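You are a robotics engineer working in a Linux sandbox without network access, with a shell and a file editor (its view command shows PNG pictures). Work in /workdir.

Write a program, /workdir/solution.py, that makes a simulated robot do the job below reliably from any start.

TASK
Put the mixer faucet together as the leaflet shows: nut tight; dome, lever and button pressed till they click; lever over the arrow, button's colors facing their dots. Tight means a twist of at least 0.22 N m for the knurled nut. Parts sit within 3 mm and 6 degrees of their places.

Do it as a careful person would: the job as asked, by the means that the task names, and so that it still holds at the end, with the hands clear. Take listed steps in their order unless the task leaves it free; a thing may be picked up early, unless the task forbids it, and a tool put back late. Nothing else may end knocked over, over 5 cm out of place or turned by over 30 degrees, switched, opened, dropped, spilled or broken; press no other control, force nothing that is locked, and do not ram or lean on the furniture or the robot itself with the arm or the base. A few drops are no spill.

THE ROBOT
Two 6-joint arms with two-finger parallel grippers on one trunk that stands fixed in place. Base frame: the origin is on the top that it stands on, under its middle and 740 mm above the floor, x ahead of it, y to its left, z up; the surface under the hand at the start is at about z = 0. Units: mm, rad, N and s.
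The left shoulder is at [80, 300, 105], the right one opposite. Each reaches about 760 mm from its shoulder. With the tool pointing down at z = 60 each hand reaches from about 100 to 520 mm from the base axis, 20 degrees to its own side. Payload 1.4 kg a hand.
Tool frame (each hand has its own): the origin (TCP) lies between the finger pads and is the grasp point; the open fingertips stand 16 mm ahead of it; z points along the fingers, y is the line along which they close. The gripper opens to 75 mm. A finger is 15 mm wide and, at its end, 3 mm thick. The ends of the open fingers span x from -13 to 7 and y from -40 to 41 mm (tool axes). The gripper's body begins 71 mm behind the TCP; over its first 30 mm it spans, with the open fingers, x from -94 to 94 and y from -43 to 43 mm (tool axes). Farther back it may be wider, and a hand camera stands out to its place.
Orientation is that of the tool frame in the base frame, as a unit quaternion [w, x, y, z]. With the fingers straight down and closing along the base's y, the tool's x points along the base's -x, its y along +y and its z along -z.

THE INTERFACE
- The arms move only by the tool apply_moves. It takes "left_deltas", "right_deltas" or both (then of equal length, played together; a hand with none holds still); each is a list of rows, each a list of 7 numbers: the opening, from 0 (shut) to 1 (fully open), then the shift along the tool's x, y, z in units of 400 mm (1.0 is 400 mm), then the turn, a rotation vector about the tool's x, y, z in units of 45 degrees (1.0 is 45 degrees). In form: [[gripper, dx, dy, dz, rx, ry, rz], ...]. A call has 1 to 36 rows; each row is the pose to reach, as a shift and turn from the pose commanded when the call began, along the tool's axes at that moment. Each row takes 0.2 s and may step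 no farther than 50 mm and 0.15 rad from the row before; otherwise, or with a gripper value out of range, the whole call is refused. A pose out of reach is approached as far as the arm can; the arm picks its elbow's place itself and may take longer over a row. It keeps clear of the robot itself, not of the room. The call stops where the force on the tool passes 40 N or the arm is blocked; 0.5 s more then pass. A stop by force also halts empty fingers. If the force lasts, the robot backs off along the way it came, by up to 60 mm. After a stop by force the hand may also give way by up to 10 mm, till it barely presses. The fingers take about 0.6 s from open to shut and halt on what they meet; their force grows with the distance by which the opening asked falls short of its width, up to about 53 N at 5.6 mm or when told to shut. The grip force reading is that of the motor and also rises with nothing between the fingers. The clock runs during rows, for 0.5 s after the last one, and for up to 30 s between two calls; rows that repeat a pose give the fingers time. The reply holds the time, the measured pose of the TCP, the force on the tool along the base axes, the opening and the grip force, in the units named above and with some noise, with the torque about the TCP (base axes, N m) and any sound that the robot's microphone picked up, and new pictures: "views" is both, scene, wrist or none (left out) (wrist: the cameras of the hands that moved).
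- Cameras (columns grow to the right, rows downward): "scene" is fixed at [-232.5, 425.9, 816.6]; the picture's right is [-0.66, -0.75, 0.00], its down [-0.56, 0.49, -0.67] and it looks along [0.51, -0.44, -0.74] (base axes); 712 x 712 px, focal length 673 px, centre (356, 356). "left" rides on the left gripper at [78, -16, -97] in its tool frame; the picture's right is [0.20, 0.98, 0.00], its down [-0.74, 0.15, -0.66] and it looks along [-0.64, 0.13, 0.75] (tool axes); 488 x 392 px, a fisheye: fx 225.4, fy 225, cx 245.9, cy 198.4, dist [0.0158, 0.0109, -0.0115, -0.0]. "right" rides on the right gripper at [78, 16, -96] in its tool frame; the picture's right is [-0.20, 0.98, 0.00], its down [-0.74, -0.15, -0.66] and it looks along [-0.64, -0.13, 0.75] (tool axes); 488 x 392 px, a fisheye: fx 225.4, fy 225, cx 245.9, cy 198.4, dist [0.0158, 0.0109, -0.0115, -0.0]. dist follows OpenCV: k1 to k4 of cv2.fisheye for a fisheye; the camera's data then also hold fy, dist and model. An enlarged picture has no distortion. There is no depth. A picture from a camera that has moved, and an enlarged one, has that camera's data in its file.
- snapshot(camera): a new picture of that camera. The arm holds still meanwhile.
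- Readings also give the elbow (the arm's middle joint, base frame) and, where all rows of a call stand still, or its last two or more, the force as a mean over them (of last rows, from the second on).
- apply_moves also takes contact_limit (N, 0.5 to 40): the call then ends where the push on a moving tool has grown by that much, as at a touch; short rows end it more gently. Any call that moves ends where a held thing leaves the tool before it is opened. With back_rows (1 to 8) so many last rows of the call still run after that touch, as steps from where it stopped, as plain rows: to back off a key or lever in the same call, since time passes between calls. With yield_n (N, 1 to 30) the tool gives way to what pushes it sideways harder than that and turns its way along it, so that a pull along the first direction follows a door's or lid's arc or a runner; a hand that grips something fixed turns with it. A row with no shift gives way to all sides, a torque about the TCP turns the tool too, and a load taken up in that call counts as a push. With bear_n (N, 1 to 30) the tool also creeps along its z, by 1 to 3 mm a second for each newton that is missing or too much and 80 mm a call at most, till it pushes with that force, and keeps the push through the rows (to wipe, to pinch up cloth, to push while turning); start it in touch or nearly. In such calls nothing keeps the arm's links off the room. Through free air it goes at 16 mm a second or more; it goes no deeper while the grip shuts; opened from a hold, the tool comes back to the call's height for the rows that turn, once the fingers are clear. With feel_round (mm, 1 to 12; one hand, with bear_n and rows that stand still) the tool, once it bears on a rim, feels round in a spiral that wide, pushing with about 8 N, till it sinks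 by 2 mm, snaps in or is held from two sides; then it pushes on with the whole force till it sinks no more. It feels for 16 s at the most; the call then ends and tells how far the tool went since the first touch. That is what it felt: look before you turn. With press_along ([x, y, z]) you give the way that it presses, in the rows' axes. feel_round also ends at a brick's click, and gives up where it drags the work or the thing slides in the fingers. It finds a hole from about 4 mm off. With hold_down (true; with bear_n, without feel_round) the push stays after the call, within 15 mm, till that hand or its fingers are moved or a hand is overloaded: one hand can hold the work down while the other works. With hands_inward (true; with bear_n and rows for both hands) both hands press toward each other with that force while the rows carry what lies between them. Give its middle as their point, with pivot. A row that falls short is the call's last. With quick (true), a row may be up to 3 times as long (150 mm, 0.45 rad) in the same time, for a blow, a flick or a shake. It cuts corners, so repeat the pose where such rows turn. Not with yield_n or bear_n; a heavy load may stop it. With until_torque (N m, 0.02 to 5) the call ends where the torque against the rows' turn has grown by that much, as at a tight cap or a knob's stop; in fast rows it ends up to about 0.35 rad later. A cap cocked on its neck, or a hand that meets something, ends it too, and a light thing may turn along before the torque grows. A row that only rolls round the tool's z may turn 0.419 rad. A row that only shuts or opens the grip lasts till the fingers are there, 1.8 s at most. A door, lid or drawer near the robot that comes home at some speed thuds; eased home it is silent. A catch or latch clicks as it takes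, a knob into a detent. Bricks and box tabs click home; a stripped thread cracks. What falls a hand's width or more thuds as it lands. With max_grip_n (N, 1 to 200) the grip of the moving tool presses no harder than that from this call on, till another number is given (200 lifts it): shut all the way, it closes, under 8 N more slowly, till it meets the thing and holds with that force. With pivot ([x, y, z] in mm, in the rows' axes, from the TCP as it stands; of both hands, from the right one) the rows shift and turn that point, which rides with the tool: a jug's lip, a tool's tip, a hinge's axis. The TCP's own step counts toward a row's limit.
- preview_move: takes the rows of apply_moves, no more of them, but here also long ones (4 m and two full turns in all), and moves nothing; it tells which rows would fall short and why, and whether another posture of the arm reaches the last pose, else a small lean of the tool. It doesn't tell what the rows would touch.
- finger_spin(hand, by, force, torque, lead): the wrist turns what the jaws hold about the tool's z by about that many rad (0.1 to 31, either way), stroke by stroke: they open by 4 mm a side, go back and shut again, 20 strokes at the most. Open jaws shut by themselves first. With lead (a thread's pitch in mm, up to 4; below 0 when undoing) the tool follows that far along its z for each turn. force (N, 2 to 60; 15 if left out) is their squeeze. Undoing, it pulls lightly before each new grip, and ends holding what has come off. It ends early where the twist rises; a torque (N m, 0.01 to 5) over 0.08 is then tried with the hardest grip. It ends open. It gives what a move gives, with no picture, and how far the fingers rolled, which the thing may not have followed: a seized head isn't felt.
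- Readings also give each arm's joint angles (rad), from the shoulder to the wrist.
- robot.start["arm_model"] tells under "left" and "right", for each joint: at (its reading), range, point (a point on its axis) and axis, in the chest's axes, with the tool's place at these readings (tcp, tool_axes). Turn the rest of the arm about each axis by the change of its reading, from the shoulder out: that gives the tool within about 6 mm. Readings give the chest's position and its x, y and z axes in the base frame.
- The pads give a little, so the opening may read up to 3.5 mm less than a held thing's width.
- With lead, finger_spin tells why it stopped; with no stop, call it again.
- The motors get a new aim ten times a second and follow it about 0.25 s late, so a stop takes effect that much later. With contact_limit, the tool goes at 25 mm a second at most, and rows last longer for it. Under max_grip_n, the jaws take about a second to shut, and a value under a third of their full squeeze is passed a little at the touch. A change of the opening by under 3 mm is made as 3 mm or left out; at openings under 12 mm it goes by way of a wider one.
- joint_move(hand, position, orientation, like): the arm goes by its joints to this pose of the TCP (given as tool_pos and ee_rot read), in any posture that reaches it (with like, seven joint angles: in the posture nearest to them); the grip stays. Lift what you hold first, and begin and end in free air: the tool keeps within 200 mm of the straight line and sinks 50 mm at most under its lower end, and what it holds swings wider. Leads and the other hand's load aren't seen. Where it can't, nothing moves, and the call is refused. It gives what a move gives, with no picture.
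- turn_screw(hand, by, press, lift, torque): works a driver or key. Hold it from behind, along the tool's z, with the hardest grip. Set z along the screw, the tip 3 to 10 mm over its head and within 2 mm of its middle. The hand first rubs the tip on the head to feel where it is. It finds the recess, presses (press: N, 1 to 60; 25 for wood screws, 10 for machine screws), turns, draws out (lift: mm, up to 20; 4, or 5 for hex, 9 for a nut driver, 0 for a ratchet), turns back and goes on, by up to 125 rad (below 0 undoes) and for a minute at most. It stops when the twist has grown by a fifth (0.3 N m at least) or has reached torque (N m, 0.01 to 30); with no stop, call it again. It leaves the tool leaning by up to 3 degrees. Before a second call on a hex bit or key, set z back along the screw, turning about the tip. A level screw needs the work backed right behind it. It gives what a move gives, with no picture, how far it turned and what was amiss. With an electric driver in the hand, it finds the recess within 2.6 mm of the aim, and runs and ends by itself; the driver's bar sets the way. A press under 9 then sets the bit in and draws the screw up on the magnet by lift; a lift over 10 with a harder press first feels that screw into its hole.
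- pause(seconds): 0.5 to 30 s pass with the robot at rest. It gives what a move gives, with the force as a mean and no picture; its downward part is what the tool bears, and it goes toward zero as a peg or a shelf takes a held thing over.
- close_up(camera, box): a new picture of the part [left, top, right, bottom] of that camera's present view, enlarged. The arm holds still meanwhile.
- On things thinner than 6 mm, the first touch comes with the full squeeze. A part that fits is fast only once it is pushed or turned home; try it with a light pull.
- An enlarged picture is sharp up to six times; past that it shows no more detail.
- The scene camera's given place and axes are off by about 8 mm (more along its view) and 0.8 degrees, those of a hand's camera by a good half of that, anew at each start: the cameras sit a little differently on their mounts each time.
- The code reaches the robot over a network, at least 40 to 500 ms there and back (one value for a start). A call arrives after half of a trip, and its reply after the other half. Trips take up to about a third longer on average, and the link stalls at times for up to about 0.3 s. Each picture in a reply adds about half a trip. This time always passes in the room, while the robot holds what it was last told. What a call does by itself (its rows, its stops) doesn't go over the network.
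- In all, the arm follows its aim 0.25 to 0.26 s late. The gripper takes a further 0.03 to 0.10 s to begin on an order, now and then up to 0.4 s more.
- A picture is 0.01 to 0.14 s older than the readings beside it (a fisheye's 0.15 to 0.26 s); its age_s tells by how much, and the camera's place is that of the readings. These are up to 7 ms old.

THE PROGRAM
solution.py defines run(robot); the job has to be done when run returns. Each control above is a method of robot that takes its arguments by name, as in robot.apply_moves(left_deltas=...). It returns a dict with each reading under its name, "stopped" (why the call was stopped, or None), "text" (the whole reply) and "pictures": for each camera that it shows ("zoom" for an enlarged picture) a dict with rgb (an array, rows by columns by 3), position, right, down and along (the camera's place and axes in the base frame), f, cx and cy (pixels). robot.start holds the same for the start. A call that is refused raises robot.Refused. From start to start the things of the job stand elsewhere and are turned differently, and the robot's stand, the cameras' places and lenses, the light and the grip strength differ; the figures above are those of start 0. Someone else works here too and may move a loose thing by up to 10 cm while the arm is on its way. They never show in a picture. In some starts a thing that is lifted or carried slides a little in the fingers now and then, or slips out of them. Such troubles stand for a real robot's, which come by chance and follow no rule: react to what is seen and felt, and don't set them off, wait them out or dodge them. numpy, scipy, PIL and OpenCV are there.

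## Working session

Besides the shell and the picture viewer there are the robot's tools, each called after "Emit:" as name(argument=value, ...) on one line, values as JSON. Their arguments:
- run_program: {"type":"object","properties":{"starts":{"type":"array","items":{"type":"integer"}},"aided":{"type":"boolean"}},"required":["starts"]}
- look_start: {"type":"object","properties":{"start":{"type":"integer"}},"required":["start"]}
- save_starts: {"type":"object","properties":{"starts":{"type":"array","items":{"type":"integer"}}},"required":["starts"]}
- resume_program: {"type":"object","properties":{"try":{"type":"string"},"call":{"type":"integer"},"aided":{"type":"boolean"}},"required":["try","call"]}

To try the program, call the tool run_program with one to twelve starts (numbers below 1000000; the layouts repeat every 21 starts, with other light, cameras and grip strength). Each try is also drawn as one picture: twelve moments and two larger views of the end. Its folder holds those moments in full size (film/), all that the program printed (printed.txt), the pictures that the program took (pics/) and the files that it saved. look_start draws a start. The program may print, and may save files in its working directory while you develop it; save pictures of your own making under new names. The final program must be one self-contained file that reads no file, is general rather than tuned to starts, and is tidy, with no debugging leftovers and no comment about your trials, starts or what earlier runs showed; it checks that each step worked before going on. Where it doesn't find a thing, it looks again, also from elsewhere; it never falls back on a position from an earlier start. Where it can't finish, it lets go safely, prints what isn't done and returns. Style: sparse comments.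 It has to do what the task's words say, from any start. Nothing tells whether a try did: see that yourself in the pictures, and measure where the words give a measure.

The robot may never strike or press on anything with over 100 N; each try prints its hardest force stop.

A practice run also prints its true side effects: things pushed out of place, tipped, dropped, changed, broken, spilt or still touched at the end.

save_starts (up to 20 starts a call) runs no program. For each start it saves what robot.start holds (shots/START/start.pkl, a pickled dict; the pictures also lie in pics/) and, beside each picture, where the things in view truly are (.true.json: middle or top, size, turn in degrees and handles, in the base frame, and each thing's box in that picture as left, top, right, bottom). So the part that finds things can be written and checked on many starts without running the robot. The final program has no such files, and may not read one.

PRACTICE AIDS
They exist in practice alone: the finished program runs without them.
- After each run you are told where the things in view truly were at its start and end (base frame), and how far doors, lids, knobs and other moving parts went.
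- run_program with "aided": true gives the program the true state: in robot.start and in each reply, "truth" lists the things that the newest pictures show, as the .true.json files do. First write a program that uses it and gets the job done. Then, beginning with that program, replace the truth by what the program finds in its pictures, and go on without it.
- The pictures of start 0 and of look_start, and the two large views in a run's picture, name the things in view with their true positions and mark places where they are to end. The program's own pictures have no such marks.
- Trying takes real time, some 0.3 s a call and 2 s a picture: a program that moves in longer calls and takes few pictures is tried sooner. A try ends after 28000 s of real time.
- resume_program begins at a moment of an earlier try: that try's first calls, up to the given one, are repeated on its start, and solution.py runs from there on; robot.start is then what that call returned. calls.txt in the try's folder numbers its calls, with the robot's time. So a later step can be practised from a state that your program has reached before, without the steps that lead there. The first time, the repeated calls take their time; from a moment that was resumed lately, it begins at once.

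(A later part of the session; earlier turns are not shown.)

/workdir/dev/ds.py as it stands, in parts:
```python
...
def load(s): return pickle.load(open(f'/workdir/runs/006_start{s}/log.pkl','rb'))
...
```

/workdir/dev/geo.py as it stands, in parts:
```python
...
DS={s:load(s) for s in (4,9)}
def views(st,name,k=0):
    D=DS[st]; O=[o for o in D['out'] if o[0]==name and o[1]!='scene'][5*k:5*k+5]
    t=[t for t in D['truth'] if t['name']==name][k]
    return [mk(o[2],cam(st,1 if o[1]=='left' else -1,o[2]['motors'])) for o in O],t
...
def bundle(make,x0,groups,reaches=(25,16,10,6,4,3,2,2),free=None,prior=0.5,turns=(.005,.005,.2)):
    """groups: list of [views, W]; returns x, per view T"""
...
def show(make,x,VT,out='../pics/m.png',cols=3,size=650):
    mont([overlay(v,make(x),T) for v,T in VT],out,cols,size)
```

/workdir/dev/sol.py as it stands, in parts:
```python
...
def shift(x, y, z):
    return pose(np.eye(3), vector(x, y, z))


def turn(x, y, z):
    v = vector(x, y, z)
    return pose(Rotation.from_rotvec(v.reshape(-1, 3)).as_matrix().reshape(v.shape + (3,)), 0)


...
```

View /workdir/pics/m.png

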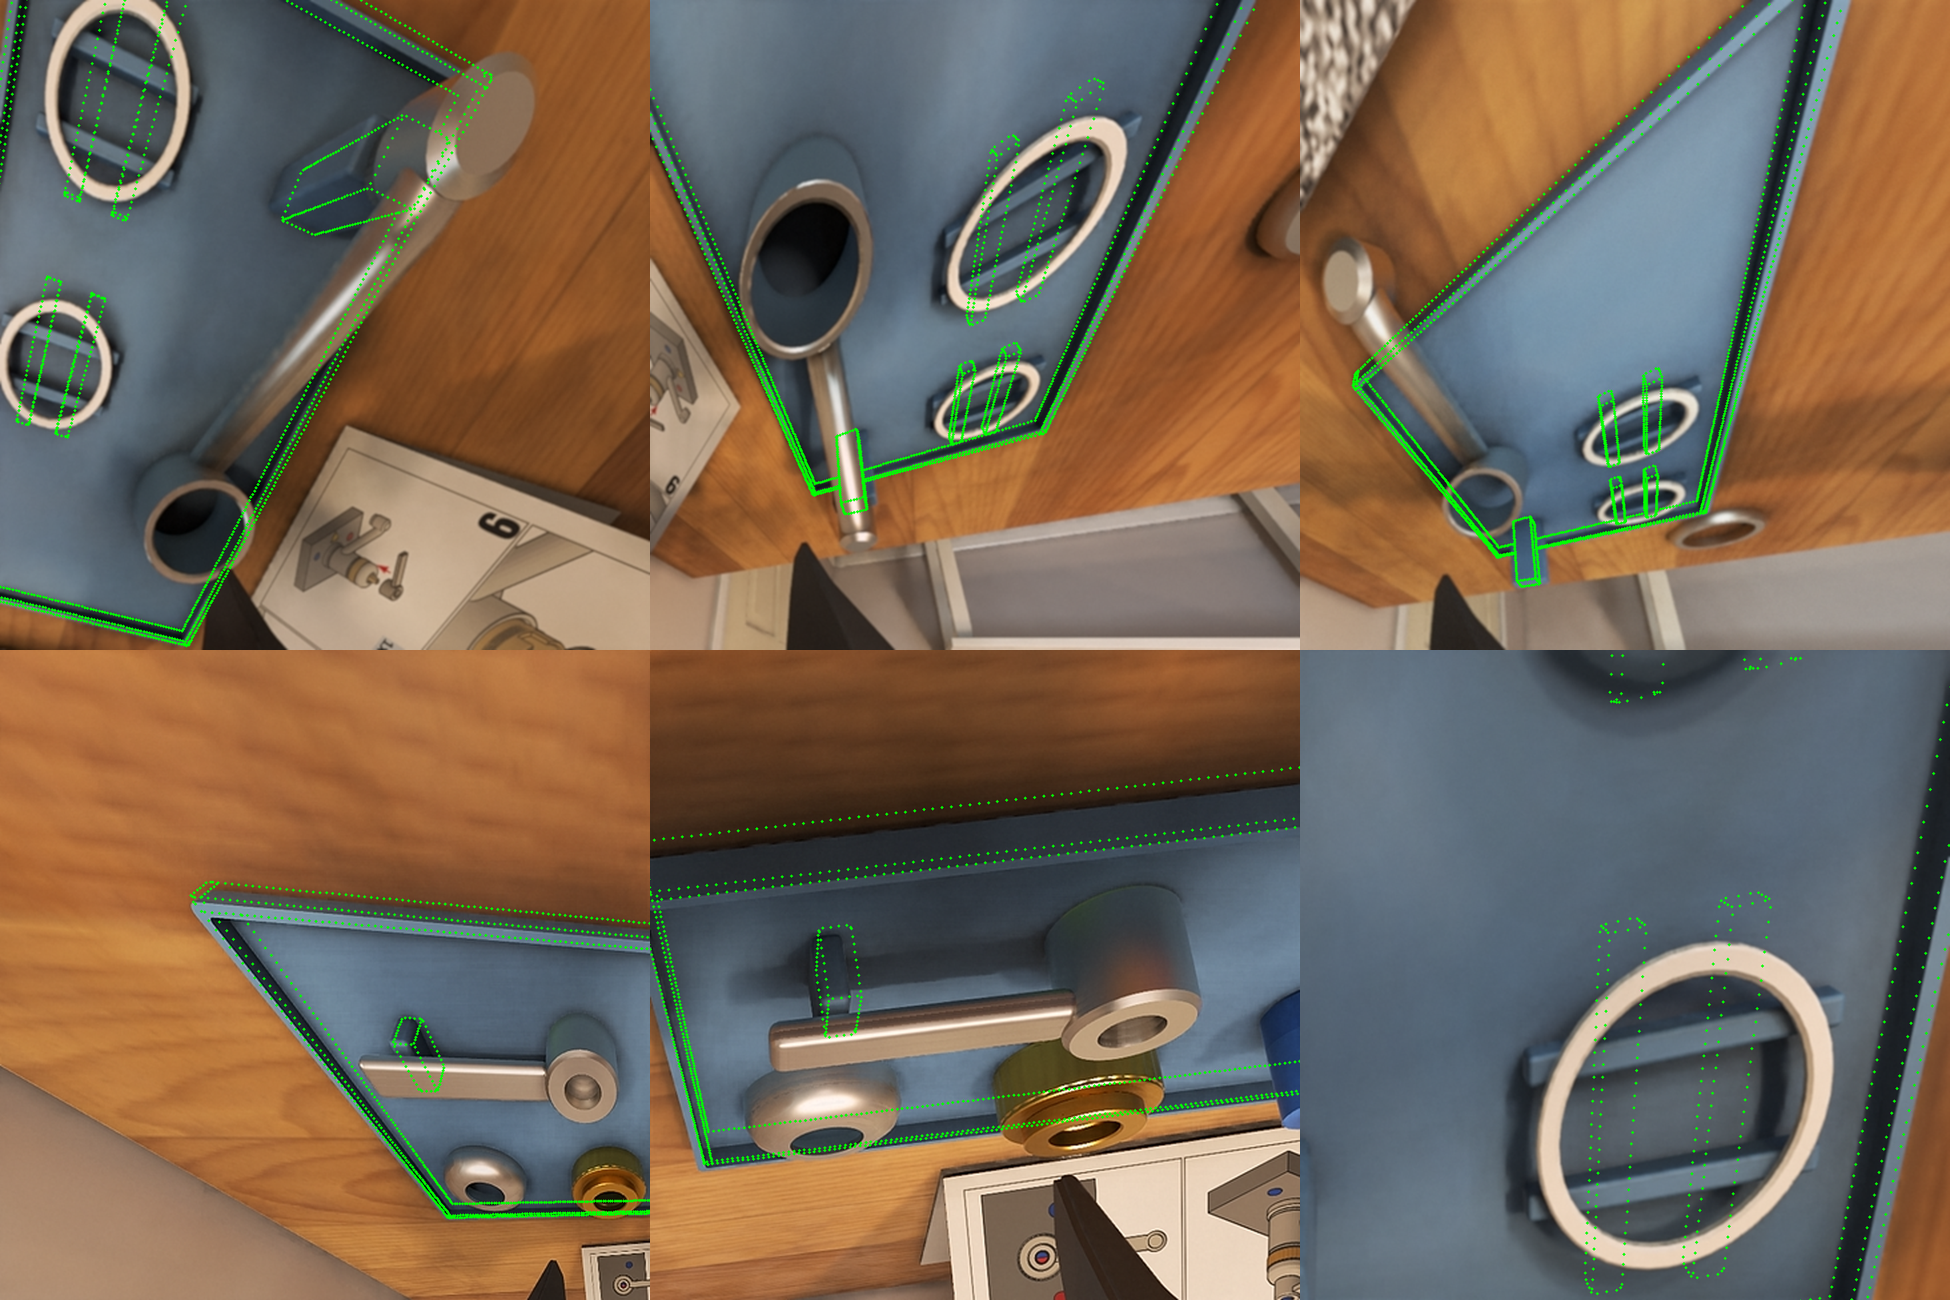

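```bash
cd /workdir/dev; cat > g6.py <<'E'
from geo import *
def rim(x):
    a,b,t,h=x[:4]
    return [Box([-a,-b,0],[-a+t,b,h],step=5),Box([a-t,-b,0],[a,b,h],step=5),Box([-a,-b,0],[a,-b+t,h],step=5),Box([-a,b-t,0],[a,b,h],step=5)]
def left(x):
    sh=rim(x); cx,y0,y1,d,w,l,h,px,py,pa,pb,ph=x[4:]
    sh+=[Box([cx-l,y+s*d-w,4],[cx+l,y+s*d+w,h]) for y in (y0,y1) for s in (-1,1)]+[Box([px-pa,py-pb,4],[px+pa,py+pb,ph])]
    return sh
def right(x):
    px,py,pa,pb,ph=x[4:]
    return rim(x)+[Box([px-pa,py-pb,4],[px+pa,py+pb,ph])]
G=[]
for st in (4,9):
    t=[t for t in DS[st]['truth'] if t['name']=='parts tray'][0]; W=shift(*t['centre'][:2],0)@turn(0,0,rad(t['yaw']+90))
    G.append([views(st,'glide ring',0)[0]+views(st,'glide ring',1)[0]+views(st,'swivel spout')[0],W])
x,VT=bundle(left,[85,135,4,9,-42,0,88,12,3,28,13,42,86,12,6,74],G,reaches=(12,8,6,5,4,4,3,3,2,2))
show(left,x,[VT[i] for i in (0,4,6,10,14,25)])
G=[]
for st in (4,9):
    t=[t for t in DS[st]['truth'] if t['name']=='parts tray'][1]; W=shift(*t['centre'][:2],0)@turn(0,0,rad(t['yaw']+90))
    G.append([views(st,'faucet lever',0)[0]+views(st,'dome cover',0)[0],W])
x,VT=bundle(right,[85,135,4,9,-42,-90,10,4,23],G,reaches=(12,8,6,5,4,4,3,3,2,2))
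show(right,x,[VT[i] for i in (0,4,6,10,12,14)],out='../pics/m2.png')
E
python3 g6.py
```

```text
x [ 84.58 135.55   2.67   8.19 -43.    -0.57  87.52  11.69   2.29  27.35  12.33  41.01  86.83  14.61   6.49  72.72] med 0.5933108148016006
  pose [334.77 345.58   0.08] [-0.21 -0.19 -1.75]
  pose [320.54 173.03   0.92] [-0.2  -0.2   0.16]
x [ 84.36 135.41   3.17   9.73 -41.93 -90.56  10.8    4.08  23.43] med 0.3710445058493536
  pose [ 321.28 -200.74    1.13] [0.02 0.1  3.59]
  pose [ 320.3  -398.6     1.84] [ 0.28 -0.51  0.06]
```

View /workdir/pics/m.png

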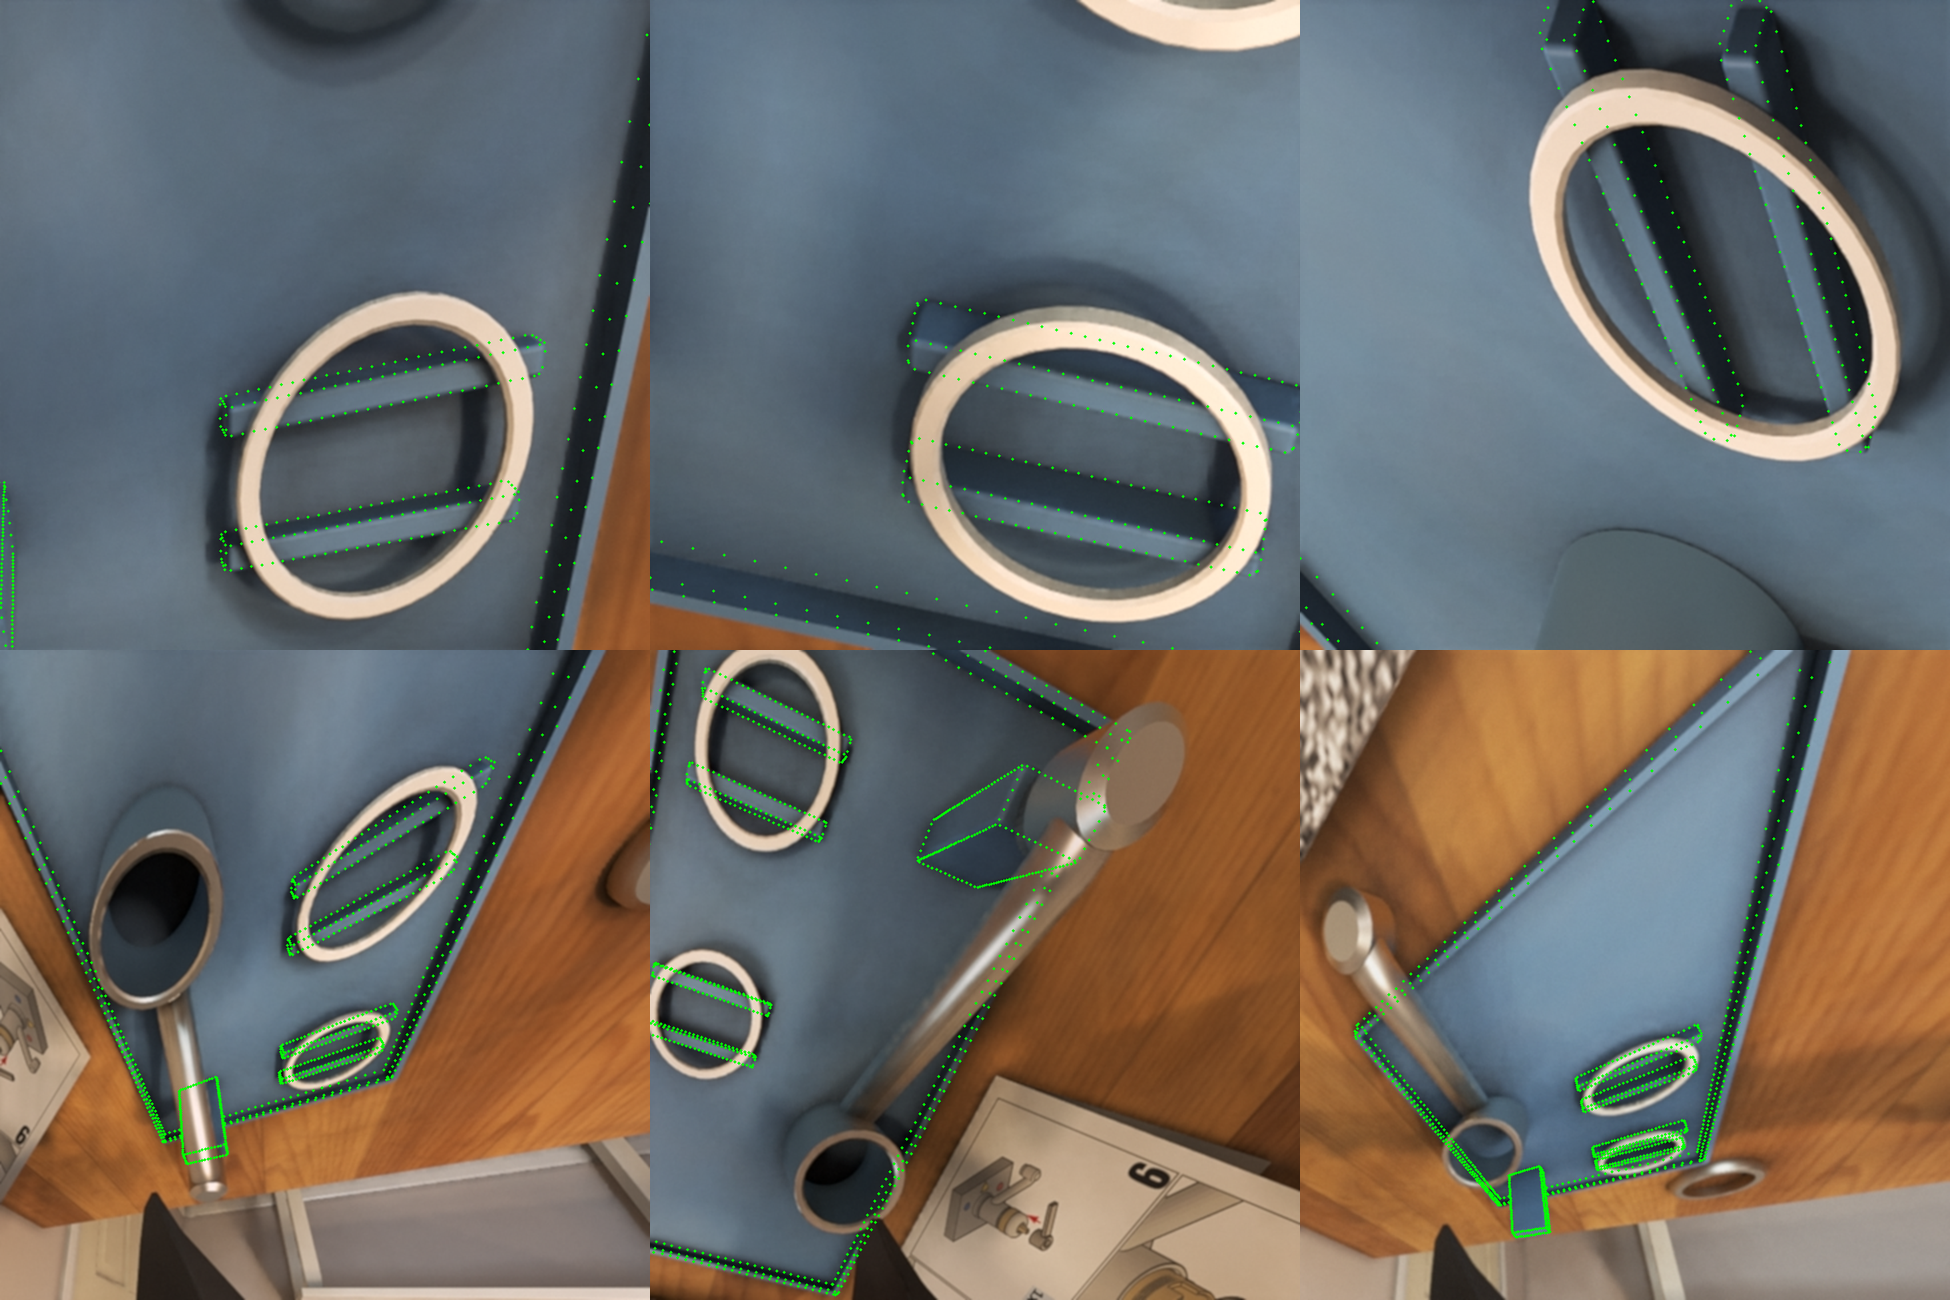

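```bash
cd /workdir; python3 -c "
import pickle
D=pickle.load(open('runs/006_start4/log.pkl','rb')); print({o[2]['rgb'].shape for o in D['out']})
s=pickle.load(open('shots/0/start.pkl','rb')); print(s.keys()); print(s['text'][:300])
"; tail -8 runs/009_start0/calls.txt | cut -c1-260; head -3 runs/009_start0/calls.txt | cut -c1-200; tail -32 runs/009_start0/printed.txt | cut -c1-200; ls runs/009_start0; python3 - <<'E'
import pickle,numpy as np
np.set_printoptions(precision=0,suppress=True)
for s in range(20):
    d=pickle.load(open(f'/workdir/shots/{s}/start.pkl','rb')); p=d['pictures']['scene']; print(s,np.array(p['position']),p['f'],end=' | ')
E
```

```text
{(712, 712, 3), (488, 488, 3)}
dict_keys(['stopped', 'text', 'time_s', 'left_tool_pos', 'left_ee_rot', 'left_ft_force', 'left_wrist_torque', 'left_grip_width', 'left_grip_force', 'left_joint angles', 'left_elbow', 'right_tool_pos', 'right_ee_rot', 'right_ft_force', 'right_wrist_torque', 'right_grip_width', 'right_grip_force', 'right_joint angles', 'right_elbow', 'chest position', 'chest axes', 'pictures', 'arm_model'])
time_s: 0.0
left_tool_pos: [396.2, 295.5, 120.9]
left_ee_rot: [-0.004, 0.0, 1.0, -0.004]
left_ft_force: [-0.6, 0.2, -0.3]
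left_wrist_torque: [0.0, 0.01, 0.01]
left_grip_width: 74.9
left_grip_force: 0.0
left_joint angles: [0.009, 0.433, 0.0, 1.314, 1.403, 1.564, 0.009]
left_elbow: [190.9, 298.7, 345.
90 163.1 s apply_moves
91 164.4 s apply_moves
92 165.8 s apply_moves
93 167.2 s apply_moves
94 168.6 s apply_moves
95 170.1 s apply_moves
96 171.5 s apply_moves
97 173.3 s apply_moves
1 2.2 s apply_moves
2 4.4 s apply_moves
3 7.9 s apply_moves
25 6 None [ 3.62  1.17 11.19] [0.7 0.4 1.6] [-0.03 -0.02 -0.03] [-0.24  0.07 -1.23  0.75  0.21 -0.21]
25 3 None [3.56 1.44 9.07] [ 0.  -1.1  0. ] [-0.04  0.03 -0.01] [-0.21 -0.06 -1.29  0.83  0.23 -0.07]
25 0 None [3.32 1.31 5.58] [ 0.7 -0.3 -0.1] [ 0.    0.   -0.02] [-0.19 -0.2  -1.01  0.58  0.24 -0.05]
25 -3 None [3.16 1.17 2.66] [0.4 0.6 0.5] [ 0.    0.01 -0.03] [-0.18 -0.08 -1.21  0.88  0.24 -0.04]
25 -6 None [3.17 1.07 1.73] [-0.6 -1.5  4.4] [-0.05  0.04 -0.03] [-0.22 -0.41 -1.35  1.18  0.17 -0.18]
25 -10 None [3.07 1.07 1.63] [-0.8 -0.9  7.6] [-0.05  0.12 -0.01] [-0.22 -0.75 -1.98  2.14  0.17 -0.18]
25 -14 None [2.98 1.16 1.31] [-2.7 -3.1 12.2] [-0.04  0.14 -0.03] [-0.2  -1.12 -2.52  2.99  0.18 -0.17]
25 -18 None [2.81 1.34 1.15] [-1.8 -3.5 14.2] [-0.12  0.12  0.04] [-0.11 -1.65 -2.89  3.66  0.28 -0.18]
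25 -24 None [2.82 1.26 1.08] [-3.4 -5.4 18.1] [-0.13  0.18  0.02] [-0.13 -2.47 -3.5   4.8   0.33 -0.1 ]
25 -30 None [2.73 1.07 0.66] [-6.1 -6.3 21.8] [-0.16  0.19  0.  ] [-0.18 -3.53 -3.75  5.57  0.26 -0.24]
25 -20 None [3.11 0.41 0.9 ] [-3.6 -4.2 14.1] [-0.1   0.11  0.  ] [-0.26 -2.5  -2.34  3.26  0.32 -0.12]
25 -10 None [2.91 0.6  1.38] [-2.7 -3.2  5.1] [-0.03 -0.01  0.  ] [-0.19 -1.67 -0.77  0.82  0.3  -0.15]
25 0 None [ 1.86 -0.42  2.12] [-1.3 -2.1  0.3] [-0.01 -0.03 -0.05] [-0.18 -0.46  0.07 -0.25  0.19 -0.26]
25 10 None [ 1.44 -0.87  9.21] [-1.1 -0.7  0.6] [ 0.   -0.01 -0.01] [-0.17  0.14  0.04 -0.17  0.19 -0.25]
10 6 None [ 2.6   0.59 25.01] [-1.1 -1.3 10.2] [ 0.5  -0.3   0.03] [-0.11 -1.4  -2.82  3.1   0.37 -0.27]
10 3 None [ 2.99  0.67 24.39] [-2.  -2.4 11.5] [ 0.58 -0.37  0.03] [-0.16 -1.93 -2.75  3.05  0.36 -0.32]
10 0 None [ 3.28  0.67 24.03] [-2.6 -3.4 12.2] [ 0.68 -0.41  0.08] [-0.21 -2.31 -2.92  3.31  0.34 -0.37]
10 -3 None [ 2.81  1.52 23.35] [-2.2 -3.6 14. ] [ 0.76 -0.44  0.08] [-0.06 -2.66 -3.07  3.52  0.35 -0.22]
10 -6 None [ 3.1   1.62 22.9 ] [-3.6 -4.6 15.5] [ 0.88 -0.46  0.09] [-0.14 -2.98 -3.3   3.83  0.22 -0.42]
10 -10 None [ 3.1   1.8  22.51] [-4.8 -4.9 17. ] [ 0.96 -0.57  0.05] [-0.15 -3.56 -3.47  4.18  0.22 -0.31]
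10 -14 None [ 3.59  1.8  21.91] [-5.3 -6.  19.1] [ 1.   -0.62  0.1 ] [-0.21 -4.1  -3.64  4.49  0.24 -0.37]
10 -18 None [ 3.8   2.37 21.37] [-5.1 -7.8 19.3] [ 1.1  -0.65  0.15] [-0.18 -4.4  -4.11  5.08  0.21 -0.45]
10 -24 None [ 4.03  2.63 18.16] [-6.4 -8.3 21.9] [ 1.2  -0.74  0.11] [-0.2  -5.11 -3.96  5.11  0.21 -0.36]
10 -30 None [ 3.96  3.57 16.82] [ -6.6 -10.2  24.6] [ 1.4  -0.81  0.11] [-0.09 -5.85 -4.2   5.58  0.21 -0.36]
10 -20 None [ 4.14  3.2  17.46] [-7.4 -8.4 19.2] [ 1.2  -0.7   0.07] [-0.15 -5.01 -2.93  3.59  0.17 -0.42]
10 -10 None [ 3.69  2.65 21.3 ] [-5.4 -6.9 15.1] [ 0.89 -0.53  0.08] [-0.14 -4.4  -2.17  2.46  0.16 -0.41]
10 0 None [ 3.39  2.28 22.4 ] [-3.9 -4.9 10. ] [ 0.67 -0.38  0.05] [-0.11 -3.2  -1.48  1.39  0.17 -0.39]
10 10 None [ 3.09  1.72 23.81] [-3.2 -2.9  5.6] [ 0.38 -0.21  0.06] [-0.1  -2.02 -0.86  0.51  0.17 -0.49]
calls.txt
film
film.png
log.pkl
pics
printed.txt
solution.py
0 [-232.  426.  817.] 673.1 | 1 [ -92. -484. 1324.] 941.8 | 2 [-383.  641. 1019.] 978.1 | 3 [-221.  698. 1131.] 940.6 | 4 [-219. -324.  904.] 972.0 | 5 [-372.  746. 1011.] 978.1 | 6 [-452. 1049. 1305.] 978.1 | 7 [-670.  796. 1281.] 978.1 | 8 [-735. 1672. 1421.] 978.1 | 9 [-210.  286.  948.] 723.1 | 10 [-259.  520.  684.] 709.5 | 11 [ -635. -1015.  1406.] 978.1 | 12 [-214.  502.  742.] 898.6 | 13 [-579.  742. 1402.] 978.1 | 14 [-235.  567.  862.] 694.5 | 15 [-262. -925.  388.] 768.5 | 16 [ -48.  749. 1121.] 978.1 | 17 [-267.  374.  842.] 848.1 | 18 [-34. 354. 919.] 818.4 | 19 [-160. -552.  921.] 646.2 | 
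```

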